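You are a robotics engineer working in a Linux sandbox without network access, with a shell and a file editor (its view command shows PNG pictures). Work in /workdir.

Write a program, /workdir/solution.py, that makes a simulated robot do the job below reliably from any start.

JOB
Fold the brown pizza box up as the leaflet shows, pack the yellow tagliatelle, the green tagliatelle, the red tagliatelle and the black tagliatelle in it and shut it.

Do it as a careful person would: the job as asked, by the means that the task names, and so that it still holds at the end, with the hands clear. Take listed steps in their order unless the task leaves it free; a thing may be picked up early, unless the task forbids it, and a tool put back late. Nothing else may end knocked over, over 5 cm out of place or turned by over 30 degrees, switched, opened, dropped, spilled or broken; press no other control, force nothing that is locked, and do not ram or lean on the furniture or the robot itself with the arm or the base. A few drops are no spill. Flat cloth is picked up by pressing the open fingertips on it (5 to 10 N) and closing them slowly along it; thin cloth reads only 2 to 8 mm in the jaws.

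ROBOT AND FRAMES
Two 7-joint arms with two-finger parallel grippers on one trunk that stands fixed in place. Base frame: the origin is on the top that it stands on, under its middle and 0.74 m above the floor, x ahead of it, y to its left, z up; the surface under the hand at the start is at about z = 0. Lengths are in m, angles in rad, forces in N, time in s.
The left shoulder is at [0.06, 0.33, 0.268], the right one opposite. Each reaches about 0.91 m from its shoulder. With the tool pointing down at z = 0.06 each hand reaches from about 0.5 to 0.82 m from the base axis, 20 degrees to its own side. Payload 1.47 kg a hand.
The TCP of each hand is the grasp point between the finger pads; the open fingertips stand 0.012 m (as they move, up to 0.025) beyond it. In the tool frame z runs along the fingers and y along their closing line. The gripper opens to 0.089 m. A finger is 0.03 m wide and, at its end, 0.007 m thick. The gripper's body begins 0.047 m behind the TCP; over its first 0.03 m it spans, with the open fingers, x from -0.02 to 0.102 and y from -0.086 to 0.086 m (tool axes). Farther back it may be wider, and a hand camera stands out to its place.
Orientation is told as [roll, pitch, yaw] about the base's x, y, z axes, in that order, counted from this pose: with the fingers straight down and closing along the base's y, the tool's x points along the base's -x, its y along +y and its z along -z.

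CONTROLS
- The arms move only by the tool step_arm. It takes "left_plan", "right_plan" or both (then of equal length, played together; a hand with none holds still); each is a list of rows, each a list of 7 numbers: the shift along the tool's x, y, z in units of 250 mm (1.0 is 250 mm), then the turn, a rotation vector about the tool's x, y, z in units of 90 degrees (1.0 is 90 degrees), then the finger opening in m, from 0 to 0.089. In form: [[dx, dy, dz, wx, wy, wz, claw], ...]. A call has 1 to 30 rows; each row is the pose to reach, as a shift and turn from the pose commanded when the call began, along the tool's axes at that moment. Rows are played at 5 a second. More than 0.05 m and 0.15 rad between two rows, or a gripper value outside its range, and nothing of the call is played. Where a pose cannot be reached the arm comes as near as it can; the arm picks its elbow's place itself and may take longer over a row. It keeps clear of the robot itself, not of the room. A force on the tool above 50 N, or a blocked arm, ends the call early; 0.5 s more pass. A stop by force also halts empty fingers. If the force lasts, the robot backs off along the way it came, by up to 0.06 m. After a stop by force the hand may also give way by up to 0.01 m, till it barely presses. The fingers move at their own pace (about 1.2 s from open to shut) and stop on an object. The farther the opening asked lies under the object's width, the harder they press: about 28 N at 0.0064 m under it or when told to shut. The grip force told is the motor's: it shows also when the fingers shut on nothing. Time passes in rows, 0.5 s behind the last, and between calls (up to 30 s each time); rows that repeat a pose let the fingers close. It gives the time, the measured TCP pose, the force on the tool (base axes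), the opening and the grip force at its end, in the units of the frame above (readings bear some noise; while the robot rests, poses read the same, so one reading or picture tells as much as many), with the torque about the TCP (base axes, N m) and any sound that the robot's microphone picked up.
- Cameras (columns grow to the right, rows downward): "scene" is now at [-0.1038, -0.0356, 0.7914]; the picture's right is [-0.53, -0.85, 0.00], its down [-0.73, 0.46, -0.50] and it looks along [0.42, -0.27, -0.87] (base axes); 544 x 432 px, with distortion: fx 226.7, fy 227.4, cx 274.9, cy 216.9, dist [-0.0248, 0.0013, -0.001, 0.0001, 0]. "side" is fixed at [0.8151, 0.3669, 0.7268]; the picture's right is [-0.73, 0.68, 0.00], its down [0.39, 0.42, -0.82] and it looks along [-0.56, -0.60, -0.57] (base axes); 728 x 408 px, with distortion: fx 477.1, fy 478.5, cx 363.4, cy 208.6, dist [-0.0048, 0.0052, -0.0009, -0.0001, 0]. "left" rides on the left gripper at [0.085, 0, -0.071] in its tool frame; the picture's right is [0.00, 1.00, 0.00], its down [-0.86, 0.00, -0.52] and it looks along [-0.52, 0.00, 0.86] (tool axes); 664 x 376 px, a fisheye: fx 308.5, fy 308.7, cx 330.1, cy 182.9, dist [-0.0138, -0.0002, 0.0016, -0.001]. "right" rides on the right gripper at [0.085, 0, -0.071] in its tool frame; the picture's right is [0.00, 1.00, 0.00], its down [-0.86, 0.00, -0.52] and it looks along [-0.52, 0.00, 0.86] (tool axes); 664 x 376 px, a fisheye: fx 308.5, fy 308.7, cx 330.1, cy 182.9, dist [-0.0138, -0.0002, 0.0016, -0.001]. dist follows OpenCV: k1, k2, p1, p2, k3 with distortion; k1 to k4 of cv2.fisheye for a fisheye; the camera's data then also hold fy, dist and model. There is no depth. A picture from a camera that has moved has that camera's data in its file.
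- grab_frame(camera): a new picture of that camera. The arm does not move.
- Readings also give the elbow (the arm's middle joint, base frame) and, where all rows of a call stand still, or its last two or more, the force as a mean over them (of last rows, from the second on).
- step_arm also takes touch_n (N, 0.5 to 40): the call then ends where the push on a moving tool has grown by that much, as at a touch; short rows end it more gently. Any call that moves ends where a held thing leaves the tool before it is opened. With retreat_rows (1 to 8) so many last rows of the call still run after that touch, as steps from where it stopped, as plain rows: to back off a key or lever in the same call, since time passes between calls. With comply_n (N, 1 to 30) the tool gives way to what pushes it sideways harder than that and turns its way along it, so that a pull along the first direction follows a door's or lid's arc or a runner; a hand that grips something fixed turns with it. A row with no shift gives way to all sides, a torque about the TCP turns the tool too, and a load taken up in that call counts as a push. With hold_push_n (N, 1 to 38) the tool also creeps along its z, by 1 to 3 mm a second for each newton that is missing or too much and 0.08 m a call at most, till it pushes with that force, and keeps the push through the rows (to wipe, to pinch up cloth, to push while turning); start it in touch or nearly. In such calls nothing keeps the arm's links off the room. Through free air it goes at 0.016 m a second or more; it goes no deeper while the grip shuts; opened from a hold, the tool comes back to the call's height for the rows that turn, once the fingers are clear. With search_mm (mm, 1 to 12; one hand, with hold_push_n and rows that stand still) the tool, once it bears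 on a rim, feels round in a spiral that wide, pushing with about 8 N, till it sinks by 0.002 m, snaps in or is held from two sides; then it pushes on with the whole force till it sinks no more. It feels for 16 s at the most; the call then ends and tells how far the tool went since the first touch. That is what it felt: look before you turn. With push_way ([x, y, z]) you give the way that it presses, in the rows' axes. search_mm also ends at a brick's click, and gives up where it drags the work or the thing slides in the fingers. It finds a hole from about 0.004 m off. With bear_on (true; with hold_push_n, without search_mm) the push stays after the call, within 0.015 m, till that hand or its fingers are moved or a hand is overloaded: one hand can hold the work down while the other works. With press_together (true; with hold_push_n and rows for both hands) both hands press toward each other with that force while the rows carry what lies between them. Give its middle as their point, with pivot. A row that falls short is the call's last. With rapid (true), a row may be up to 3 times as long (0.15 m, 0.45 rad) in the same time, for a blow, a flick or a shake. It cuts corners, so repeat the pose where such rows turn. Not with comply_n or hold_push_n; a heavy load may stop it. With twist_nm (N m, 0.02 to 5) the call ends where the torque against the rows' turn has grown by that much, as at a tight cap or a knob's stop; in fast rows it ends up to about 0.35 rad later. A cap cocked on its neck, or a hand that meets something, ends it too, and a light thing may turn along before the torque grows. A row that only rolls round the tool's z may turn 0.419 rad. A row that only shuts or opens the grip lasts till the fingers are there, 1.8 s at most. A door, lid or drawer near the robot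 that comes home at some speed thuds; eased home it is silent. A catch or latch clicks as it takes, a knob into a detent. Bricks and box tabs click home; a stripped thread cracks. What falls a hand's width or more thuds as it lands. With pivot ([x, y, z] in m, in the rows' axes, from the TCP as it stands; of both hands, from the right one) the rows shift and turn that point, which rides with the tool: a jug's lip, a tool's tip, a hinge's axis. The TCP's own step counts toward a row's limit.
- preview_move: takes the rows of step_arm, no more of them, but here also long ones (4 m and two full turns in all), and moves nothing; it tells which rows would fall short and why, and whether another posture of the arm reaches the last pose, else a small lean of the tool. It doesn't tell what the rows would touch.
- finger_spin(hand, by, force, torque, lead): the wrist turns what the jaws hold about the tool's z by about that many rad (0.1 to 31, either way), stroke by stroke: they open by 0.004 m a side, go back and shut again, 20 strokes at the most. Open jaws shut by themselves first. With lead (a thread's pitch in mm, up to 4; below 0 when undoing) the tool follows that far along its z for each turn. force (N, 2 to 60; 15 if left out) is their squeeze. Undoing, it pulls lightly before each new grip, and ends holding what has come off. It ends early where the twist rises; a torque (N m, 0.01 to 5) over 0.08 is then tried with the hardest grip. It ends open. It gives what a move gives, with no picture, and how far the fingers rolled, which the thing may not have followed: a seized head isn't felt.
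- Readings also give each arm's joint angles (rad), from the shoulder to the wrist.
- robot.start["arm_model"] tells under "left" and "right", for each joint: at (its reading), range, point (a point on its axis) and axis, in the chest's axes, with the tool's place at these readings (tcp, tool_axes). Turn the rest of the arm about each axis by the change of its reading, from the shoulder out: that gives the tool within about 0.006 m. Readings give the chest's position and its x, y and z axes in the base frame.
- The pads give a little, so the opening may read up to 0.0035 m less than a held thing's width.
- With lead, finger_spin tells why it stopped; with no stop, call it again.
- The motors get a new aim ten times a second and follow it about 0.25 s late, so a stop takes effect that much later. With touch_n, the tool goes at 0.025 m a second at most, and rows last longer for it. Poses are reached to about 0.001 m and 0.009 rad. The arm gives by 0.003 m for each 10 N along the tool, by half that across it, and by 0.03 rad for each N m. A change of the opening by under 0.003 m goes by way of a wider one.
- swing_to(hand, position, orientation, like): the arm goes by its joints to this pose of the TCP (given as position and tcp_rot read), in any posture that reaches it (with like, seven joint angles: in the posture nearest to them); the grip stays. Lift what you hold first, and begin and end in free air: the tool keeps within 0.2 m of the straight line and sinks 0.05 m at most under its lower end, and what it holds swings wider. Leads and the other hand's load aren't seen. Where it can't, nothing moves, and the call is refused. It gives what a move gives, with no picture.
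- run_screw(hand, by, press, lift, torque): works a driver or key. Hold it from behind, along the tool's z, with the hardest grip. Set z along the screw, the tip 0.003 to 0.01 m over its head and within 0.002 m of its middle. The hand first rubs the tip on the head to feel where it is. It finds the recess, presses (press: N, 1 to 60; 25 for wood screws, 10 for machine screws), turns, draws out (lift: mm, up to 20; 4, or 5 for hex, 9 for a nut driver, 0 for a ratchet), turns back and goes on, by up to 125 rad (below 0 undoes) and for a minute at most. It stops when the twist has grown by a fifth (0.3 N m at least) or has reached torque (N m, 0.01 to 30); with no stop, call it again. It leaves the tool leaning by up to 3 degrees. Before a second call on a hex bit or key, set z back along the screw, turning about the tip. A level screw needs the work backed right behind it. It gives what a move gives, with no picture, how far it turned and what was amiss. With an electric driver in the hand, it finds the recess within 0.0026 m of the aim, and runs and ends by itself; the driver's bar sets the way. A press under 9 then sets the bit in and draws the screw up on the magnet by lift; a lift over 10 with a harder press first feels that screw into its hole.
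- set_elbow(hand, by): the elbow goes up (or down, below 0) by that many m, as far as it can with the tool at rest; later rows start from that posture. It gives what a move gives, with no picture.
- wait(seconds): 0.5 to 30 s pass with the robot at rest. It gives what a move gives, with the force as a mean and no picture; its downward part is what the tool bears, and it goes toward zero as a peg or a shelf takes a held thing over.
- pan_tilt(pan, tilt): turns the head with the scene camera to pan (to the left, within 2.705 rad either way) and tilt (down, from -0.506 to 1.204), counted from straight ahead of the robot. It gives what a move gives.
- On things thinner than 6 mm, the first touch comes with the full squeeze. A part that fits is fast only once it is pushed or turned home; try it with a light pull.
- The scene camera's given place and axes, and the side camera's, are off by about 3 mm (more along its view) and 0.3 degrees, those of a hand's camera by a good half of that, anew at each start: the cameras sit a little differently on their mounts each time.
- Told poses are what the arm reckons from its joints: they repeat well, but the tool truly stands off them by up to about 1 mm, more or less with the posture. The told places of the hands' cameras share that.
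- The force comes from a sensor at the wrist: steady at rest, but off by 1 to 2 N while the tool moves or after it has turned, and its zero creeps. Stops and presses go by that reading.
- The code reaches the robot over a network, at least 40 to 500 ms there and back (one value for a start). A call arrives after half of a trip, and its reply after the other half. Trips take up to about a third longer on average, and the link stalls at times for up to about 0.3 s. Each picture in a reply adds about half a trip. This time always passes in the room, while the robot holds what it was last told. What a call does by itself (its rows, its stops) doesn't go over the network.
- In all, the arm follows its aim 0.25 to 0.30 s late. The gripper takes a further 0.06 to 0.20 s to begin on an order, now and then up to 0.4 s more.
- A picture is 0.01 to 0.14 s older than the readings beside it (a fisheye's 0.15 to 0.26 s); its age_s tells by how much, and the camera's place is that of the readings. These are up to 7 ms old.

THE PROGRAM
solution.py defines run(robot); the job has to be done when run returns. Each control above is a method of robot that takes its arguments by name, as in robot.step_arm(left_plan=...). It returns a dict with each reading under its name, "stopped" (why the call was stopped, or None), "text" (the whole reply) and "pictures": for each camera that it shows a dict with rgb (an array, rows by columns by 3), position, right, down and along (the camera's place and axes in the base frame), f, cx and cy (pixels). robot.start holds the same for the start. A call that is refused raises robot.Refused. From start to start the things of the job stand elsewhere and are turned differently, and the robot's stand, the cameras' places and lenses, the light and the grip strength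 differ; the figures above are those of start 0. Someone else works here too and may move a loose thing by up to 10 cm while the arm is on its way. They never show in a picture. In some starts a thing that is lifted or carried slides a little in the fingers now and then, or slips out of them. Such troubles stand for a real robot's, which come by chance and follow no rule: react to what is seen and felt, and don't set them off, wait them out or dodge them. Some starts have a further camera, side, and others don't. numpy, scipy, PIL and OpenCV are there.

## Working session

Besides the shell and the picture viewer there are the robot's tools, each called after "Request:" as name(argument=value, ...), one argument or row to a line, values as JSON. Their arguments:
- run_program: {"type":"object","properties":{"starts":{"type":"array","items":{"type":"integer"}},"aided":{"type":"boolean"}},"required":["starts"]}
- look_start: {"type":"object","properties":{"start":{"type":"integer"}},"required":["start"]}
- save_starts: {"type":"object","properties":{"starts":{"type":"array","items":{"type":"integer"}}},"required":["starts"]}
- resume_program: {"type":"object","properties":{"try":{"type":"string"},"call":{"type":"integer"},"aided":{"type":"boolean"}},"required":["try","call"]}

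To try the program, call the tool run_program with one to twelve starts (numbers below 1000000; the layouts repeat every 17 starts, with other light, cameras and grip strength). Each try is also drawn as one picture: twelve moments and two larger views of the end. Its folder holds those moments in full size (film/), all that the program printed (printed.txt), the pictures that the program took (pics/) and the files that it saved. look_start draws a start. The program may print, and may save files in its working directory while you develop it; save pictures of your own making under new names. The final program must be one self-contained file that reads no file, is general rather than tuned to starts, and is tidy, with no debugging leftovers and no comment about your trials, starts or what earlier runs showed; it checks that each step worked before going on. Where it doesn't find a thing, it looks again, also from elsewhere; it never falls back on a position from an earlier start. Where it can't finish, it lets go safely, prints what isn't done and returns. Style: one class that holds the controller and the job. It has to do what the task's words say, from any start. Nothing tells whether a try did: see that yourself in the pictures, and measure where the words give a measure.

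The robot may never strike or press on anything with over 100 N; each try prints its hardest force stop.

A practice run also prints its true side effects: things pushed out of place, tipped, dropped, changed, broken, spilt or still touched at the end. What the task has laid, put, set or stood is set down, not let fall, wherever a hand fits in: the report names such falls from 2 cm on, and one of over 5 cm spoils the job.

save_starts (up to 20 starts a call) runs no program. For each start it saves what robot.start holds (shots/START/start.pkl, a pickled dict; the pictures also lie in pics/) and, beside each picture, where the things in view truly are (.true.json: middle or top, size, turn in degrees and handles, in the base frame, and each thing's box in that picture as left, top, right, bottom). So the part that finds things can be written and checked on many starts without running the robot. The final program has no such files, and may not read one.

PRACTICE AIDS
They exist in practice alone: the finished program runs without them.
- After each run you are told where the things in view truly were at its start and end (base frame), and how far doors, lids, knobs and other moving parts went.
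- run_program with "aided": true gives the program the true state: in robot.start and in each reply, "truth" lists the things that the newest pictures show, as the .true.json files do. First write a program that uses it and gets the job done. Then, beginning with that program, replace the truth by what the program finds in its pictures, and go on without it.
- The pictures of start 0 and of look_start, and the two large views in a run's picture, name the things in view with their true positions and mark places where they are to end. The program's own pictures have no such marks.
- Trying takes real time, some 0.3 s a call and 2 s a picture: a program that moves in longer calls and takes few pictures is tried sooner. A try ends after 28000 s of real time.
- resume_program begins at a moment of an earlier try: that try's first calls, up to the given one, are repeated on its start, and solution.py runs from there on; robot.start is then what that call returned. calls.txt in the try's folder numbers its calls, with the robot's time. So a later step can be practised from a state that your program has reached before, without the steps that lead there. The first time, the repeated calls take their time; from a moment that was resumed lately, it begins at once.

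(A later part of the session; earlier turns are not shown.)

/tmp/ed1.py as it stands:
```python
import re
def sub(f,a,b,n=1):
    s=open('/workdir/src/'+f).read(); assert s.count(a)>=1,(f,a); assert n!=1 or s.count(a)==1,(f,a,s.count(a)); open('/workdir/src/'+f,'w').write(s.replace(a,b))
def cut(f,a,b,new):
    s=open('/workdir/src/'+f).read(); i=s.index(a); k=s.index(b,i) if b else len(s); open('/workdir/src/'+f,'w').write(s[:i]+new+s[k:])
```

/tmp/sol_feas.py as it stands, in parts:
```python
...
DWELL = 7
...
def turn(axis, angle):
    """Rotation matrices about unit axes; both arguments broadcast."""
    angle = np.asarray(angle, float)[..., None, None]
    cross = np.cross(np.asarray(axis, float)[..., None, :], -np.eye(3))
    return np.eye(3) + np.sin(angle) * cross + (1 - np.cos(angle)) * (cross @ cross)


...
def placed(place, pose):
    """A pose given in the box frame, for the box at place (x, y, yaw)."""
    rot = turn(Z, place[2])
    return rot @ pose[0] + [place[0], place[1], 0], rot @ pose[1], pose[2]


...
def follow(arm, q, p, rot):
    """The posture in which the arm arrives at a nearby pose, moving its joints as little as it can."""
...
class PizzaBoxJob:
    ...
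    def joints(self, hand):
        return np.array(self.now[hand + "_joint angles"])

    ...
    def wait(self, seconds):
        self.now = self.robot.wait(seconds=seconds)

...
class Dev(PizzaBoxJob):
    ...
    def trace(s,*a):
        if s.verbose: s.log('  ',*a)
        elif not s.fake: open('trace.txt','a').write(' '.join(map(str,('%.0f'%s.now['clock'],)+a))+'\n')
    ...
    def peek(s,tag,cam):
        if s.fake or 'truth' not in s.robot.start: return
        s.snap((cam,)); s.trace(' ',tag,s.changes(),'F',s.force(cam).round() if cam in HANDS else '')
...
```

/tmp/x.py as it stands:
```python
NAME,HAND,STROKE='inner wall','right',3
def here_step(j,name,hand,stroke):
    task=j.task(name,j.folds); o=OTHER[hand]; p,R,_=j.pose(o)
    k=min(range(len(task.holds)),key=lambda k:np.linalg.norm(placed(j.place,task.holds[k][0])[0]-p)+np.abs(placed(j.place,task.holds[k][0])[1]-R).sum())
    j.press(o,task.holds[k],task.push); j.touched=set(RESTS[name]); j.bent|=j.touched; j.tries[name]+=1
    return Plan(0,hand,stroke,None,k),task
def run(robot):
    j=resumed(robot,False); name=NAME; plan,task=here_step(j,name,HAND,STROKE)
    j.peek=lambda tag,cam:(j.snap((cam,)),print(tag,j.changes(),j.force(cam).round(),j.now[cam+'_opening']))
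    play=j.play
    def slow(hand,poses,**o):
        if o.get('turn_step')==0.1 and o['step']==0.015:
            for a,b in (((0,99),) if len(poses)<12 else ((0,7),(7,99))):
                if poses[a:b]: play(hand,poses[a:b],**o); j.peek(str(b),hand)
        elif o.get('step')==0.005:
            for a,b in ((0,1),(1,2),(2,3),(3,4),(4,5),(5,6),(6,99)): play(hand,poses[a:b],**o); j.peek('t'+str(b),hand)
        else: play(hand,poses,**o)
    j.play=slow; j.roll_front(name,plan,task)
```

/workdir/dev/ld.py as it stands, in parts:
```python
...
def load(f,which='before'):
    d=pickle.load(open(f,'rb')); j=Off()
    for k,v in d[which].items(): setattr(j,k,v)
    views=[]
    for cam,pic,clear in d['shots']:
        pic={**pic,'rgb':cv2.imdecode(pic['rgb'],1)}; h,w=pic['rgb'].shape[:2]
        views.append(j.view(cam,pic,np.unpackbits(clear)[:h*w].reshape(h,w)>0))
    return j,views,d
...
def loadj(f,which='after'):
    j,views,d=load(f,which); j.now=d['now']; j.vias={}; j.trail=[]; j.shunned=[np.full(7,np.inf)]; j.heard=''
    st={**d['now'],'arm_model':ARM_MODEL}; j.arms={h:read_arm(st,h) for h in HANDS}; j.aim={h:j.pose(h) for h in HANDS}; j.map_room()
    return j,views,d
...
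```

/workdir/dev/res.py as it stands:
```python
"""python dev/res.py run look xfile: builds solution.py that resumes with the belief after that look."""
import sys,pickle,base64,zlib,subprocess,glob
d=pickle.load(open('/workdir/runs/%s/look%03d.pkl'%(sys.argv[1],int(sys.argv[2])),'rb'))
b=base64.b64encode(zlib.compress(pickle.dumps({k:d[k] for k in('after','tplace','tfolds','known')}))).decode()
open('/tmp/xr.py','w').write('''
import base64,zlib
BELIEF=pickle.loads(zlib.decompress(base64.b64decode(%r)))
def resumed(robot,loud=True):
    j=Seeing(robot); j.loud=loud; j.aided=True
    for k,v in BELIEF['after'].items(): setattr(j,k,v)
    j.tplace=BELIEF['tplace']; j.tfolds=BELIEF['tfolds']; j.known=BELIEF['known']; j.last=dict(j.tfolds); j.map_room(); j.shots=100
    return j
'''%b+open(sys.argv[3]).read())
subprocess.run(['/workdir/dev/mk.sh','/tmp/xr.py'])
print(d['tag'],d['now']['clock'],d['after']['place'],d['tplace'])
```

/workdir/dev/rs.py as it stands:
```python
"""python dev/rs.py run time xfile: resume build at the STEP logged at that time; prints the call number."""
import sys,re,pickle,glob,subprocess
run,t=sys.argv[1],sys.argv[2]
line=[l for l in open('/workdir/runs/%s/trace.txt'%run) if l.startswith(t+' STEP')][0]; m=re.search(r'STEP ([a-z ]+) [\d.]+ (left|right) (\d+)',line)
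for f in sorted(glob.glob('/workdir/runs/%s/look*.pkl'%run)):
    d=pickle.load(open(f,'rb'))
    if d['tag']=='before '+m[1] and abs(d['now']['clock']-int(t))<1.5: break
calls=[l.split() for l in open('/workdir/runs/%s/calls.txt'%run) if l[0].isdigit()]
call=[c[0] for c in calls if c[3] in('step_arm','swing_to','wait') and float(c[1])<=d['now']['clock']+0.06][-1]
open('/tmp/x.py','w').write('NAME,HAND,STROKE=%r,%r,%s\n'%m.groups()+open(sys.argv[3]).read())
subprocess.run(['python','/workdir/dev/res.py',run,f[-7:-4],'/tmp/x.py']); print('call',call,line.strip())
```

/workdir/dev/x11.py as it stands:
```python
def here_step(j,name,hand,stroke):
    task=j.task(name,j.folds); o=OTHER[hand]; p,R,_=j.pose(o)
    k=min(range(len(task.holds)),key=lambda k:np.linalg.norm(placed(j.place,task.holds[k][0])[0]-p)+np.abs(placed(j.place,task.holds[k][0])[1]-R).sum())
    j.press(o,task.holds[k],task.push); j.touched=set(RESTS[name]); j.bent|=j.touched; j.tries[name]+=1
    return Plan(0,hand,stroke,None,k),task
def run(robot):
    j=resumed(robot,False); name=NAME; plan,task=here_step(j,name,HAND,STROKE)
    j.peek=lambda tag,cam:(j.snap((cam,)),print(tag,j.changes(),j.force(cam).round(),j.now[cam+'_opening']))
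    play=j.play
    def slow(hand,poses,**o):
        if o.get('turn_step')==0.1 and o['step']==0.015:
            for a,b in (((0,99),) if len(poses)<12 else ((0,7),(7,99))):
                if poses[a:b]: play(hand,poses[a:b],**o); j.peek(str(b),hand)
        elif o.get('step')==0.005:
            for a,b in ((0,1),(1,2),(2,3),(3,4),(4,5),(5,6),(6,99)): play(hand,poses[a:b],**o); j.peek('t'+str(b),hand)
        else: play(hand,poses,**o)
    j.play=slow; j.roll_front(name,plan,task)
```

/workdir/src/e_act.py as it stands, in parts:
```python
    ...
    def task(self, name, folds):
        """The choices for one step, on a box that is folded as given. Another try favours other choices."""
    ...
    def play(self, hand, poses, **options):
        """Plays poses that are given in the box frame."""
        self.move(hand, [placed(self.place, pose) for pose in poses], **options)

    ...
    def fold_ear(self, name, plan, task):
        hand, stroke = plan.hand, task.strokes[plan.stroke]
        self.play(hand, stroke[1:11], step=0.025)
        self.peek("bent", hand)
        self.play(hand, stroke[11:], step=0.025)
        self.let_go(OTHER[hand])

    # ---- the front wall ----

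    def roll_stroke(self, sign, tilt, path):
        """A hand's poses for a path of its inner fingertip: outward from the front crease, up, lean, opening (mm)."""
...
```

```bash
cd /workdir && for s in 116 110 111 102; do echo == $s; awk '/STEP inner wall/{c++} c<1' runs/067_start$s/trace.txt | grep -E "STEP|[RL]S=" | sed -E 's/ [0-9.]+ (left|right) [0-9]+ \[.*//; s/F \[.*//' | cut -c1-90 | tr '\n' '|' ; echo; done
```

```text
== 116
55 STEP right side|80   bent RS=148 RFE=-28 RBE=-28 |84  look 4 after RS=87 RFE=-11 RBE=-11   |117 STEP left side|142   bent LS=149 LFE=-37 LBE=-37 |146  look 8 after LS=87 LFE=-16 LBE=-16   |160 STEP right back ear|170   bent RS=84 RBE=156 |173  look 10 after RS=78 RBE=80   |180 STEP right front ear|197  look 12 after RS=87 RFE=82   |211 STEP left front ear|220   bent LS=83 LFE=161 |224  look 14 after LS=78 LFE=82   |276  look 16 moved LS=88   |283 STEP left back ear|295   bent LS=80 LBE=160 |300  look 18 after LS=86 LBE=82   |
== 110
72 STEP right side|100   bent RS=147 RFE=-26 RBE=-26 |104  look 4 after RS=86 RFE=-10 RBE=-10   |162 STEP left side|190   bent LS=150 LFE=-43 LBE=-43 |194  look 8 after LS=88 LFE=-20 LBE=-20   |204 STEP left back ear|215   bent LS=85 LBE=159 |220  look 10 after LS=79 LBE=82   |227 STEP right front ear|237   bent RS=82 RFE=156 |242  look 12 after RS=78 RFE=81   |261 !  look 14 moved RS=87   BAD RS 78/87|272 STEP right back ear|284   bent RS=76 RBE=165 |290  look 16 after RS=81 RBE=89   |311  look 18 moved LS=89   |319 STEP left front ear|330   bent LS=82 LFE=161 |336  look 20 after LS=84 LFE=84   |360  look 22 moved LS=89   |
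== 111
29 STEP right side|53   bent RS=147 RFE=-24 RBE=-25 |57  look 2 after RS=86 RFE=-9 RBE=-9   |118 STEP left side|142   bent LS=152 LFE=-49 LBE=-49 |146  look 8 after LS=89 LFE=-24 LBE=-24   |152 STEP right front ear|160   bent RS=80 RFE=170 |163 !  look 10 after RS=77 RFE=87  ERR [0.1 4.2 0.2] BAD RFE 67/87|182 STEP left back ear|192   bent LS=81 LBE=158 |196  look 13 after LS=79 LBE=80   |217 !  look 15 moved LS=90   BAD LS 80/90|225 STEP left front ear|233   bent LS=82 LFE=158 |240  look 17 after LS=90 LFE=81   |247 STEP right back ear|261  look 19 after RS=86 RBE=81   |
== 102
113 STEP right side|141   bent RS=148 RFE=-27 RBE=-28 |145 !  look 6 after RS=87 RFE=-10 RBE=-11  ERR [ 1.  -3.8 -0.1] |202 STEP left side|228   bent LS=150 LFE=-40 LBE=-40 |233 !  look 10 after LS=88 LFE=-18 LBE=-18  ERR [ 2.   3.5 -0.1] |240 STEP right front ear|250   bent RS=78 RFE=158 |255  look 12 after RS=76 RFE=82   |263 STEP left back ear|273   bent LS=93 LBE=40 |277 !  look 14 after LS=88 LBE=17 moved [-42.7 -37.4  -9.6]  |307 STEP left back ear|318   bent LS=85 LBE=155 |323  look 17 after LS=79 LBE=80   |344 !  look 19 moved RS=87   BAD RS 76/87|354 STEP right back ear|367   bent RS=79 RBE=159 |373  look 21 after RS=87 RBE=83   |398  look 23 moved LS=88   |408 STEP left front ear|419   bent LS=79 LFE=154 |425  look 25 after LS=89 LFE=80   |
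```

```bash
cd /workdir && cat > /tmp/r.py <<'E'
import glob,pickle,re,sys
for run in sorted(glob.glob('runs/%s_start*'%sys.argv[1])):
    L=open(run+'/trace.txt').read().split('\n')
    for f in sorted(glob.glob(run+'/look*.pkl')):
        d=pickle.load(open(f,'rb'))
        if d['tag']=='before inner wall':
            t=d['tfolds']; print(run[5:],'%.0f'%d['now']['clock'],'RS %.0f RFE %.0f | LS %.0f LFE %.0f'%tuple(t[k] for k in('right side','right front ear','left side','left front ear')),end='  ')
            c=d['now']['clock']
            print(' / '.join(re.sub(r'\s+',' ',l.split('roll',1)[1]) for l in L if ' roll ' in l and c<int(l.split()[0])<c+60)[:230]); break
E
python /tmp/r.py 067
```

```text
067_start102 464 RS 87 RFE 81 | LS 89 LFE 80   FW=60 WT=16 IW=82 RS=84 RFE=84 LS=84 LFE=84 F [-3. -0. 1.] /  FW=48 WT=13 IW=97 RFE=82 LFE=81 F [-3. -1. 0.] /  FW=89 WT=33 IW=115 RFE=90 LS=85 LFE=90 F [ 4. -1. 16.]
067_start103 463 RS 88 RFE 82 | LS 86 LFE 83   FW=65 WT=25 IW=66 RS=85 RFE=86 LS=84 LFE=86 F [ 1. -2. 3.] /  FW=54 WT=22 IW=84 RFE=84 LFE=83 F [ 2. -1. 4.] /  FW=90 WT=47 IW=118 RS=87 RFE=90 LS=87 LFE=90 F [1. 1. 9.]
067_start104 374 RS 88 RFE 87 | LS 84 LFE 86   FW=57 WT=14 IW=87 F [-1. -2. 1.] /  FW=46 WT=9 IW=103 F [-2. -0. 2.] /  FW=90 WT=45 IW=126 RS=89 RFE=90 LS=88 LFE=90 F [4. 1. 5.]
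067_start107 800 RS 85 RFE 88 | LS 86 LFE 85   FW=61 WT=14 IW=83 F [-3. -1. 3.] /  FW=49 WT=10 IW=99 F [ 0. -0. 3.] /  FW=91 WT=53 IW=124 RS=87 RFE=90 LS=87 LFE=90 F [-1. 3. 4.]
067_start108 435 RS 88 RFE 86 | LS 89 LFE 84   IW=21 F [-2. 0. -1.] /  F [-2. -2. 1.] /  F [-2. -0. -1.]
067_start109 273 RS 86 RFE 78 | LS 90 LFE 81   FW=60 WT=15 IW=83 RS=82 RFE=83 LS=85 LFE=85 F [-3. -1. -1.] /  FW=49 WT=12 IW=98 RFE=80 LFE=83 F [-2. -3. -1.] /  FW=91 WT=53 IW=124 RS=87 RFE=90 LS=87 LFE=90 F [1. 1. 2.]
067_start110 376 RS 81 RFE 81 | LS 89 LFE 84   FW=59 WT=14 IW=85 LS=87 LFE=86 F [-1. 0. 3.] /  FW=48 WT=10 IW=100 LFE=84 F [ 0. -4. 4.] /  FW=89 WT=26 IW=114 RS=84 RFE=90 LFE=90 F [10. -1. 23.]
067_start111 290 RS 86 RFE 87 | LS 90 LFE 81   FW=59 WT=15 IW=84 LS=85 LFE=85 F [-1. -0. 2.] /  FW=48 WT=11 IW=99 LFE=82 F [-2. -2. 4.]
067_start113 293 RS 86 RFE 84 | LS 88 LFE 82   FW=62 WT=16 IW=80 LS=85 LFE=85 F [-1. -0. 2.] /  FW=49 WT=13 IW=96 LFE=82 F [ 2. -1. 2.] /  FW=90 WT=40 IW=117 RFE=90 LFE=90 F [ 0. 5. 12.]
067_start114 318 RS 87 RFE 81 | LS 89 LFE 83   FW=59 WT=16 IW=84 RS=84 RFE=84 LS=86 LFE=86 F [-2. -1. 0.] /  FW=48 WT=12 IW=99 RFE=81 LFE=83 F [-3. -1. -0.] /  FW=89 WT=36 IW=115 RS=86 RFE=90 LFE=90 F [ 8. 2. 11.]
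067_start116 335 RS 87 RFE 81 | LS 71 LFE 81   FW=60 WT=14 IW=84 RS=84 RFE=85 F [ 1. -3. 3.] /  FW=51 WT=10 IW=93 RFE=82 LFE=78 F [ 0. -3. 8.]
067_start118 379 RS 86 RFE 82 | LS 88 LFE 81   FW=62 WT=56 IW=36 RS=84 RFE=85 LS=84 LFE=85 F [-0. -2. 3.] /  FW=50 WT=73 IW=32 RFE=82 LFE=82 F [ 0. -1. 3.] /  FW=89 WT=92 IW=69 RS=89 RFE=90 LS=89 LFE=90 F [-0. 7. 9.]
```

```bash
cd /workdir && awk '$1>=283 && $1<=336' runs/067_start116/trace.txt | grep -v candidate | cut -c1-200; echo; awk '$1>=272 && $1<=377' runs/067_start110/trace.txt | grep -v candidate | cut -c1-160
```

```text
283 STEP left back ear 1.58 left 14 [ 0.007 -0.005  0.028]
283  look 17 before left back ear    
291 press right [-0.5 -2.1 12.3] [  0.335   0.485 -10.299]
295   bent LS=80 LBE=160 F [ 1. -1. -1.]
300  look 18 after LS=86 LBE=82   
300 here None inf
309 slide 0.84 right 1 [ 0.24  0.18 -0.26] 13
309  look 19 before slide    
322  look 20 moved    
322 here inner wall 2.83
335 STEP inner wall 2.83 right 3 [0.027 0.071 0.03 ]
335 !  look 21 before inner wall LS=71   BAD LS 87/71

272 STEP right back ear 2.04 left 10 [ 0.052 -0.068  0.031]
272 !  look 15 before right back ear    BAD RS 78/87
279 press right [ 0.3 -0.6 12.7] [ -0.889   0.561 -10.403]
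284   bent RS=76 RBE=165 F [-0.  0. -0.]
290  look 16 after RS=81 RBE=89   
290 here None inf
299 slide 0.27 left 1 [   0.48     0.21  -103.425] 1
299  look 17 before slide    
311  look 18 moved LS=89   
311 here left front ear 2.18
319 STEP left front ear 2.18 left 6 [ 0.055 -0.06   0.027]
319  look 19 before left front ear    
326 press right [-2.1 -1.6 14.1] [ 0.704  1.365 -8.299]
330   bent LS=82 LFE=161 F [-0. -1. -0.]
336  look 20 after LS=84 LFE=84   
336 here None inf
346 slide 1.52 left 1 [  0.28    0.19  -63.465] 4
346  look 21 before slide    
360  look 22 moved LS=89   
360 here inner wall 3.27
376 STEP inner wall 3.27 right 0 [0.    0.079 0.028]
376  look 23 before inner wall    
```

```bash
cd /workdir && python dev/rs.py 067_start110 376 dev/x11.py
```

```text
before inner wall 375.7 [ 0.2794905   0.19309832 -1.11160515] [ 0.281       0.191      -1.11299961]
call 225 376 STEP inner wall 3.27 right 0 [0.    0.079 0.028]
```

Request:
resume_program(
  try="067_start110",
  call=225,
  aided=true,
)

```text
start 110: the program ran to its end; ended at 441 s after 55 calls; force stops 0; side effects: none; picture: runs/071_start110/film.png
truly, at the start (base frame, m): brown pizza box middle [0.137, -0.142, 0.002], turned -2.0 degrees; yellow tagliatelle middle [0.383, -0.482, 0.014], turned 65.0 degrees; brown pizza box inside top [0.137, -0.14, 0.003], turned -2.0 degrees; green tagliatelle middle [0.509, -0.612, 0.014], turned 36.0 degrees; red tagliatelle middle [0.211, -0.48, 0.026], turned 164.0 degrees; black tagliatelle middle [0.202, -0.567, 0.026], turned -156.0 degrees; leaflet middle [0.41, -0.141, 0.133], turned -83.0 degrees; brown pizza box right back ear middle [0.26, -0.024, 0.002], turned to 0.0 degrees (shut 90.0, open 0.0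); brown pizza box right lid wing middle [0.255, 0.098, 0.002], turned to 0.0 degrees (shut 90.0, open 0.0); brown pizza box right side middle [0.255, -0.147, 0.002], turned to 0.0 degrees (shut 90.0, open 0.0); pasta board middle [0.157, -0.518, 0.006], turned -96.0 degrees; brown pizza box back wall middle [0.142, -0.019, 0.002], turned to -0.0 degrees (shut 90.0, open 0.0); brown pizza box lid middle [0.147, 0.099, 0.002], turned to 0.0 degrees (shut 90.0, open 0.0); brown pizza box right front ear middle [0.25, -0.269, 0.002], turned to -0.0 degrees (shut 90.0, open 0.0); crumb tray middle [0.37, -0.62, 0.01], turned -3.0 degrees; brown pizza box lid flap middle [0.152, 0.213, 0.002], turned to 0.0 degrees (shut 90.0, open 0.0)
truly, at the end (base frame, m): brown pizza box middle [0.278, 0.195, 0.002], turned -68.0 degrees; yellow tagliatelle middle [0.383, -0.482, 0.014], turned 65.0 degrees; brown pizza box inside top [0.28, 0.195, 0.003], turned -68.0 degrees; green tagliatelle middle [0.509, -0.612, 0.014], turned 36.0 degrees; red tagliatelle middle [0.211, -0.48, 0.026], turned 164.0 degrees; black tagliatelle middle [0.202, -0.567, 0.026], turned -156.0 degrees; brown pizza box wall top middle [0.192, 0.159, 0.055], turned to 79.1 degrees (shut 90.0, open 0.0); brown pizza box inner wall middle [0.195, 0.16, 0.03], turned to 100.0 degrees (shut 90.0, open 0.0); brown pizza box front wall middle [0.189, 0.158, 0.028], turned to 89.6 degrees (shut 90.0, open 0.0); brown pizza box right front ear middle [0.216, 0.101, 0.029], turned to 89.6 degrees (shut 90.0, open 0.0); brown pizza box left front ear middle [0.168, 0.217, 0.029], turned to 89.6 degrees (shut 90.0, open 0.0); brown pizza box left back ear middle [0.344, 0.29, 0.029], turned to 81.8 degrees (shut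 90.0, open 0.0); brown pizza box right back ear middle [0.39, 0.173, 0.029], turned to 85.7 degrees (shut 90.0, open 0.0); brown pizza box back wall middle [0.392, 0.242, 0.002], turned to 0.0 degrees (shut 90.0, open 0.0); brown pizza box left side middle [0.243, 0.28, 0.028], turned to 88.8 degrees (shut 90.0, open 0.0); brown pizza box right side middle [0.313, 0.109, 0.028], turned to 88.8 degrees (shut 90.0, open 0.0)
truly, parts that move: brown pizza box right back ear turns from 90 (shut) to 0 (open) degrees: 0 at the start, 0 to 85.8 on the way, 85.7 at the end; brown pizza box right lid wing turns from 90 (shut) to 0 (open) degrees: 0 at the start, 0 to 0 on the way, 0 at the end; brown pizza box right side turns from 90 (shut) to 0 (open) degrees: 0 at the start, 0 to 88.8 on the way, 88.8 at the end; brown pizza box back wall turns from 90 (shut) to 0 (open) degrees: -0 at the start, -0.2 to 0.3 on the way, 0 at the end; brown pizza box lid turns from 90 (shut) to 0 (open) degrees: 0 at the start, 0 to 0 on the way, 0 at the end; brown pizza box right front ear turns from 90 (shut) to 0 (open) degrees: -0 at the start, -0 to 91 on the way, 89.6 at the end; brown pizza box lid flap turns from 90 (shut) to 0 (open) degrees: 0 at the start, 0 to 0 on the way, 0 at the end; brown pizza box inner wall turns from 90 (shut) to 0 (open) degrees: -0 at the start, -0 to 123.8 on the way, 100 at the end
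99 FW=59 WT=15 IW=84 RFE=83 RBE=86 LS=88 LFE=86 [-0. -0.  4.] 0.0
roll  [-0. -0.  4.] 0.0
7 FW=53 WT=12 IW=90 [-1. -3.  3.] 0.0554
99 FW=76 WT=9 IW=78 RFE=87 [ 0. -4.  4.] 0.0302
roll  [ 0. -4.  4.] 0.0302
t1 FW=85 WT=7 RFE=88 LFE=89 [-1. -2.  4.] 0.0292
t2 WT=10 IW=85 [-1. -2.  5.] 0.0299
t3 FW=88 WT=12 IW=97 [ 1. -1.  6.] 0.0302
t4 FW=90 WT=15 IW=107 RFE=91 [ 1. -2. 14.] 0.031
t5 WT=19 IW=111 RS=83 [ 2. -0. 15.] 0.031
t6 WT=25 IW=115 [ 4.  0. 17.] 0.0277
t99 WT=51 IW=124 RS=87 [2. 4. 7.] 0.0119
roll WT=53 [2. 4. 7.] 0.0119
click WT=80 IW=100 [ 2. -3. 38.] 0.0119
```

```bash
cd /workdir && cat > /tmp/e.py <<'E'
exec(open('/tmp/ed1.py').read())
sub('e_act.py','''        self.play(hand, stroke[1:11], step=0.025)
        self.peek("bent", hand)
        self.play(hand, stroke[11:], step=0.025)
''','''        self.play(hand, stroke[1:11], step=0.025)
        self.wait(DWELL * (0.6 if "front" in name else 0.2))
        self.peek("bent", hand)
        self.play(hand, stroke[11:16], step=0.025)
        if stroke[16:]:
            self.wait(DWELL / 2)
            self.play(hand, stroke[16:], step=0.025)
''')
E
python /tmp/e.py; cat dev/ld.py; grep -n "STEP back wall" runs/067_start116/trace.txt; grep -n "STOP" runs/067_start1*/trace.txt | cut -c1-260
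```

```text
import sys,glob,pickle,os
os.environ['OMP_NUM_THREADS']='1'
exec(compile(''.join(open(f).read() for f in sorted(glob.glob('/workdir/src/*.py'))),'src','exec'))
np.set_printoptions(linewidth=200,suppress=True,precision=3)
def short(n): return ''.join(w[0] for w in n.split()).upper()
class Off(PizzaBoxJob):
    def __init__(s): s.tries=Counter()
    def trace(s,*a): pass
    def log(s,*a,**k): pass
def load(f,which='before'):
    d=pickle.load(open(f,'rb')); j=Off()
    for k,v in d[which].items(): setattr(j,k,v)
    views=[]
    for cam,pic,clear in d['shots']:
        pic={**pic,'rgb':cv2.imdecode(pic['rgb'],1)}; h,w=pic['rgb'].shape[:2]
        views.append(j.view(cam,pic,np.unpackbits(clear)[:h*w].reshape(h,w)>0))
    return j,views,d
exec(open('/workdir/dev/model.py').read())
def loadj(f,which='after'):
    j,views,d=load(f,which); j.now=d['now']; j.vias={}; j.trail=[]; j.shunned=[np.full(7,np.inf)]; j.heard=''
    st={**d['now'],'arm_model':ARM_MODEL}; j.arms={h:read_arm(st,h) for h in HANDS}; j.aim={h:j.pose(h) for h in HANDS}; j.map_room()
    return j,views,d
def diag(j,hand,strokes):
    arm=j.arms[hand]
    keys = np.unique(np.linspace(0, len(strokes[0]) - 1, 8).round().astype(int))
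    p, rot, gap = (np.array([[stroke[k][i] for k in keys] for stroke in strokes]) for i in range(3))
    able = np.flatnonzero(j.room_gap(hand_balls(p, rot, gap), HAND_RADII).min(1) > 0)
    q = backward(arm, p[able, 0, None], rot[able, 0, None], np.linspace(-2.85, 2.85, 20))
    which = np.broadcast_to(able[:, None], q.shape[:-1]).ravel(); q=q.reshape(-1,7); n0=(j.joint_room(hand, q) > 0.1).sum()
    good = (j.joint_room(hand, q) > 0.1) & (np.abs(q[:, 1]) < 1.25) & (np.abs(q[:, 2]) < 1.9)
    which,q=which[good],q[good]; path=[q]
    if not len(q): print(' ',hand,'able',len(able),'none',n0); return
    for k in range(1,len(keys)): path.append(follow(arm,path[-1],p[which,k],rot[which,k]))
    path=np.stack(path,1); tcp,axes,links,_=forward(arm,path)
    balls=np.concatenate([links,hand_balls(tcp,axes,gap[which])],-2)
    clear,room=j.arm_gap(hand,balls),j.joint_room(hand,path).min(1); conv=np.linalg.norm(tcp-p[which],axis=-1).max(1)<0.002
    lo,hi=arm['range'].T; viol=((path<lo+0.08)|(path>hi-0.08)).any(1).sum(0)
    print(' ',hand,'able',len(able),'ik',n0,len(q),'clear',(clear>0).sum(0),'room',(room>0.08).sum(),'conv',conv.sum(),'all',((clear.min(1)>0)&(room>0.08)&conv).sum(),'viol',viol)
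246:742 STEP back wall 1.92 right 28 [ 0.006 -0.102  0.083]
255:785 STEP back wall 1.86 right 9 [-0.006 -0.091  0.085]
276:844 STEP back wall 1.47 right 8 [ 0.    -0.091  0.085]
297:904 STEP back wall 1.41 right 4 [-0.    -0.091  0.085]
306:943 STEP back wall 1.76 right 7 [-0.    -0.091  0.085]
315:979 STEP back wall 1.1 right 8 [ 0.001 -0.103  0.084]
324:1010 STEP back wall 1.6 right 9 [-0.    -0.091  0.085]
runs/067_start103/trace.txt:114:370 ! STOP left  ['other arm; short by 0.004 m and 0.0 rad)'] F [-1.  0. -0.] at [ 0.13  -0.147  0.015] from [ 42. -22. -66.] to [ 73.  50. -60.] 
runs/067_start103/trace.txt:159:495 ! STOP right stopped in d): the held thing left the tool; the commanded pose is now th [] F [ 1. -2.  3.] at [ 0.32  -0.401  0.05 ] from [-16.  36.  -2.] to [-16.  33. -23.] in row 14 (rig
runs/067_start103/trace.txt:242:832 ! STOP right stopped in ): the held thing left the tool; the commanded pose is now the [] F [ 0. -0. -0.] at [ 0.556 -0.578  0.112] from [ -0.   0. 100.] to [  0.   0. 100.] in row 4 (righ
runs/067_start103/trace.txt:272:894 ! STOP right stopped in ): the held thing left the tool; the commanded pose is now the [] F [-0. -0.  0.] at [ 0.183 -0.561  0.121] from [  0.   0. 101.] to [  0.   0. 100.] in row 4 (righ
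runs/067_start104/trace.txt:21:56 ! STOP left stopped in ): the force on the tool passed its limit at 50 N (the reading [] F [ 0. -0.  0.] at [ 0.255 -0.157  0.036] from [-4.  1. 36.] to [-19.  -1.  35.] in row 7 (righ
runs/067_start104/trace.txt:106:409 ! STOP right stopped in ): the held thing left the tool; the commanded pose is now the [] F [-1. -1.  2.] at [0.255 0.138 0.052] from [9. 2. 2.] to [ 34.   8. -23.] in row 4 (righ
runs/067_start104/trace.txt:107:412 ! STOP right stopped in d): the held thing left the tool; the commanded pose is now th [] F [-0.  0.  0.] at [0.28  0.144 0.049] from [30.  7.  0.] to [ 25.   5. -25.] in row 11 (rig
runs/067_start104/trace.txt:180:772 ! STOP right stopped in ): the held thing left the tool; the commanded pose is now the [] F [0. 0. 0.] at [ 0.135 -0.462  0.124] from [ -0.  -0. 100.] to [  0.   0. 100.] in row 4 (righ
runs/067_start107/trace.txt:179:558 ! STOP left stopped in : the force on the tool passed its limit at 50 N (the readings [] F [-1.  2.  2.] at [0.113 0.098 0.047] from [-19.  -0. -48.] to [ 36. -36. -87.] in row 4 (left
runs/067_start107/trace.txt:209:632 ! STOP right  ['her arm; short by 0.004 m and 0.035 rad)'] F [ 0. -0. -0.] at [ 0.282 -0.055  0.09 ] from [-17.  50. -26.] to [-19.  53. -28.] 
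runs/067_start107/trace.txt:214:648 ! STOP right  ['her arm; short by 0.007 m and 0.017 rad)'] F [0. 0. 0.] at [ 0.285 -0.054  0.092] from [-56.  38. -48.] to [-60.  40. -52.] 
runs/067_start107/trace.txt:223:668 ! STOP right  ['her arm; short by 0.006 m and 0.017 rad)'] F [0. 0. 0.] at [ 0.284 -0.055  0.092] from [-38.  29. -42.] to [-42.  32. -46.] 
runs/067_start108/trace.txt:81:275 ! STOP right  ['stretched; short by 0.006 m and 0.0 rad)'] F [-2. -0. -1.] at [0.372 0.323 0.02 ] from [ 26. 231.  -0.] to [  3. 235.   0.] 
runs/067_start108/trace.txt:83:278 ! STOP right  ['stretched; short by 0.016 m and 0.0 rad)'] F [-2.  0. -2.] at [0.371 0.322 0.061] from [-1. -1. 42.] to [ 0.  0. 91.] 
runs/067_start108/trace.txt:310:1001 ! STOP right  ['tretched; short by 0.01 m and 0.052 rad)'] F [ 1. -5. -2.] at [0.318 0.238 0.108] from [19. 88. 91.] to [ 21. 103.  94.] 
runs/067_start109/trace.txt:103:300 ! STOP right stopped in ): the held thing left the tool; the commanded pose is now the [] F [-2. -2. -2.] at [0.233 0.099 0.053] from [5. 4. 3.] to [ 28.  20. -23.] in row 4 (righ
runs/067_start110/trace.txt:160:413 ! STOP left stopped in : the arm was blocked (forearm on something outside); the comm [] F [-0. -1. -1.] at [0.333 0.225 0.078] from [-0.  0. 90.] to [  0.   0. 107.] in row 6 (left
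runs/067_start110/trace.txt:192:447 ! STOP left  ['her arm; short by 0.022 m and 0.052 rad)'] F [-1. -1. -1.] at [0.398 0.041 0.346] from [-19. -46. -22.] to [-29. -63. -32.] 
runs/067_start110/trace.txt:233:526 ! STOP right  ['s posture; short by 0.0 m and 0.052 rad)'] F [-1. -4.  0.] at [0.223 0.187 0.028] from [ 2. -2.  6.] to [0. 0. 0.] 
runs/067_start111/trace.txt:114:317 ! STOP right stopped in ): the held thing left the tool; the commanded pose is now the [] F [-1. -0.  1.] at [0.235 0.099 0.053] from [9. 7. 4.] to [ 28.  20. -23.] in row 5 (righ
runs/067_start111/trace.txt:115:318 ! STOP right stopped in ): the held thing left the tool; the commanded pose is now the [] F [-1. -0.  2.] at [0.239 0.101 0.055] from [4. 3. 1.] to [ 19.  13. -27.] in row 4 (righ
runs/067_start111/trace.txt:116:322 ! STOP right stopped in d): the force on the tool passed its limit at 50 N (the readin [] F [0. 0. 2.] at [0.258 0.116 0.049] from [21. 16. -2.] to [ 15.  10. -28.] in row 16 (rig
runs/067_start111/trace.txt:147:399 ! STOP right  ['s posture; short by 0.0 m and 0.052 rad)'] F [-0. -1.  1.] at [0.246 0.11  0.027] from [ 1. -1.  5.] to [0. 0. 0.] 
runs/067_start114/trace.txt:140:345 ! STOP right stopped in ): the held thing left the tool; the commanded pose is now the [] F [-2. -1. -2.] at [0.194 0.135 0.053] from [9. 4. 3.] to [ 31.  14. -23.] in row 5 (righ
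runs/067_start116/trace.txt:128:358 ! STOP right stopped in ): the held thing left the tool; the commanded pose is now the [] F [-0. -2.  2.] at [0.24  0.086 0.055] from [-0. 13.  6.] to [  0.  35. -23.] in row 5 (righ
runs/067_start116/trace.txt:129:364 ! STOP right stopped in d): the force on the tool passed its limit at 52 N (the readin [] F [ 1. -2.  4.] at [0.241 0.113 0.058] from [ 1. 37.  8.] to [  1.  22. -29.] in row 24 (rig
runs/067_start116/trace.txt:131:367 ! STOP right stopped in ): the held thing left the tool; the commanded pose is now the [] F [ 1. -1.  2.] at [0.24  0.112 0.07 ] from [-1. -1. 12.] to [ 0.  0. 47.] in row 3 (righ
runs/067_start116/trace.txt:161:448 ! STOP right stopped in d): the force on the tool passed its limit at 51 N (the readin [] F [ 0. -5.  6.] at [0.241 0.036 0.05 ] from [-0. 43.  5.] to [ -0.  35. -23.] in row 24 (rig
runs/067_start116/trace.txt:180:501 ! STOP right stopped in d): the held thing left the tool; the commanded pose is now th [] F [ 0. -3.  1.] at [0.241 0.059 0.025] from [ -0.  37. -20.] to [ -0.  35. -23.] in row 28 (rig
runs/067_start116/trace.txt:249:753 ! STOP right  ['retched; short by 0.004 m and 0.017 rad)'] F [ -0. -12.  -0.] at [0.195 0.24  0.109] from [-7. 96. 92.] to [-11. 105.  94.] 
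runs/067_start116/trace.txt:258:796 ! STOP right  ['tretched; short by 0.01 m and 0.052 rad)'] F [  3. -10.   0.] at [0.359 0.301 0.108] from [ 0. 76. 73.] to [-3. 96. 78.] 
runs/067_start116/trace.txt:279:855 ! STOP right  ['tretched; short by 0.01 m and 0.052 rad)'] F [  4. -10.  -0.] at [0.354 0.284 0.109] from [-6. 78. 75.] to [-11.  96.  79.] 
runs/067_start116/trace.txt:300:915 ! STOP right  ['retched; short by 0.007 m and 0.035 rad)'] F [  6. -15.   0.] at [0.349 0.206 0.108] from [ 4. 73. 71.] to [ 0. 95. 75.] 
runs/067_start116/trace.txt:309:953 ! STOP right  ['retched; short by 0.008 m and 0.035 rad)'] F [ 2. -4. -0.] at [0.339 0.247 0.108] from [-2. 71. 57.] to [-3. 84. 59.] 
runs/067_start116/trace.txt:318:989 ! STOP right  ['retched; short by 0.004 m and 0.017 rad)'] F [ 2. -4. -1.] at [0.343 0.283 0.113] from [-3. 77. 59.] to [-6. 85. 60.] 
runs/067_start116/trace.txt:327:1021 ! STOP right  ['retched; short by 0.004 m and 0.017 rad)'] F [ 2. -4. -1.] at [0.332 0.309 0.111] from [-6. 75. 57.] to [-7. 84. 59.] 
runs/067_start118/trace.txt:241:407 ! STOP left stopped in ): the held thing left the tool; the commanded pose is now the [] F [-0.  0.  3.] at [ 0.235 -0.052  0.054] from [-1. 40.  0.] to [ -0.  37. -23.] in row 14 (lef
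runs/067_start118/trace.txt:245:433 ! STOP left  ['s posture; short by 0.0 m and 0.052 rad)'] F [ 0. -1.  0.] at [ 0.21  -0.066  0.017] from [ 3. -7.  8.] to [0. 0. 0.] 
```

```bash
cd /workdir && cat > /tmp/t.py <<'E'
exec(open('dev/ld.py').read())
fs=[f for f in sorted(glob.glob('runs/067_start116/look*.pkl')) if pickle.load(open(f,'rb'))['tag']=='before back wall']
j,v,d=loadj(fs[2]); arm=j.arms['right']
q=np.tile(j.joints('right'),(60,1)); q[:,3]=np.linspace(-0.05,1.2,60)
def wrist(q):
    # distance shoulder-wrist
    a=arm; fore=a['point'][4]-a['point'][3]; up=a['point'][3]-a['point'][0]
    return np.linalg.norm(up+turn(a['axis'][3],q[...,3]-a['at'][3])@fore,axis=-1)
w=wrist(q); print(q[w.argmax(),3],w.max(),np.c_[q[::6,3],w[::6]].T)
for f,k in zip(fs,(28,9,8,4,7,8,9)):
    j,v,d=loadj(f); t=j.task('back wall',j.folds); s=[placed(j.place,p) for p in t.strokes[k]]
    q=j.joints('right')[None]; out=[]
    for p in s:
        q=follow(arm,q,p[0][None],p[1][None]); out.append(q[0,3])
    print(j.place,np.round(out,2), q[0])
E
python /tmp/t.py; sed -n 244,256p runs/067_start116/trace.txt | cut -c1-200; grep -n "swing_to\|step_arm" runs/067_start116/calls.txt | awk '$2>840 && $2<858' | cut -c1-200
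```

```text
0.3949152542372881 0.6488589367902002 [[-0.05   0.077  0.204  0.331  0.458  0.586  0.713  0.84   0.967  1.094]
 [ 0.633  0.64   0.646  0.648  0.649  0.646  0.641  0.633  0.623  0.61 ]]
[ 0.261  0.382 -3.041] [2.32 2.32 2.32 2.27 2.2  2.1  1.99 1.85 1.69 1.51 1.28 0.99 0.85 0.73 0.88 0.95 0.83] [ 1.22   0.934  0.184  0.828 -0.075  1.876 -0.155]
[ 0.271  0.44  -3.113] [1.95 1.92 1.92 1.89 1.84 1.77 1.68 1.56 1.43 1.26 1.05 0.71 0.31 0.74 0.68 0.78 0.58] [ 1.394  1.12  -0.62   0.585  0.297  1.603 -0.703]
[ 0.249  0.411 -3.032] [1.98 1.99 1.99 1.94 1.88 1.8  1.7  1.58 1.45 1.28 1.08 0.78 0.85 0.47 0.74 0.82 0.64] [ 1.202  1.028 -0.105  0.639 -0.047  1.637 -0.573]
[ 0.259  0.352 -3.142] [2.07 2.1  2.1  2.03 1.95 1.85 1.74 1.61 1.47 1.3  1.1  0.8  0.9  0.58 0.79 0.87 0.73] [ 1.356  1.028 -0.489  0.726  0.143  1.825  2.557]
[ 0.252  0.382 -3.111] [1.86 1.9  1.9  1.83 1.75 1.66 1.56 1.45 1.32 1.17 0.98 0.68 0.4  0.54 0.77 0.86 0.72] [ 1.277  1.006 -0.047  0.723 -0.319  1.752 -0.514]
[ 0.246  0.407 -3.076] [1.86 1.9  1.9  1.84 1.77 1.69 1.6  1.5  1.38 1.24 1.07 0.84 0.55 0.75 0.89 0.95 0.82] [ 1.211  0.923 -0.092  0.824 -0.055  1.563 -0.517]
[ 0.239  0.432 -3.056] [1.87 1.9  1.9  1.84 1.77 1.69 1.6  1.5  1.38 1.24 1.07 0.85 0.68 0.77 0.9  0.97 0.86] [ 1.356  0.929 -0.25   0.856 -0.049  1.464 -0.626]
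735  look 40 after RLW=92   
735 here back wall 1.92
742 STEP back wall 1.92 right 28 [ 0.006 -0.102  0.083]
742  look 41 before back wall    
747 press left [-0.4 -2.2 25.8] [  0.473   0.192 -10.593]
753 ! STOP right  ['retched; short by 0.004 m and 0.017 rad)'] F [ -0. -12.  -0.] at [0.195 0.24  0.109] from [-7. 96. 92.] to [-11. 105.  94.] 
753 ! HITCH the right arm was stopped
766 lookout [0.245 0.541 0.   ] left 0 0.56
772 lookout [0.281 0.183 0.   ] right 0 0.31
772 !  look 42 inspect IW=98 BW=2 L=11 moved [ 9.4 59.4 -4.1]  
772 here back wall 1.86
785 STEP back wall 1.86 right 9 [-0.006 -0.091  0.085]
785  look 43 before back wall    
534:534 840.5 s step_arm
535:535 842.5 s swing_to
536:536 844.2 s swing_to
540:540 846.1 s step_arm
541:541 847.1 s step_arm
542:542 847.9 s step_arm
543:543 848.8 s step_arm
544:544 849.6 s step_arm
545:545 850.8 s step_arm
546:546 852.4 s step_arm
547:547 855.0 s step_arm
548:548 856.5 s step_arm
549:549 857.5 s step_arm
```

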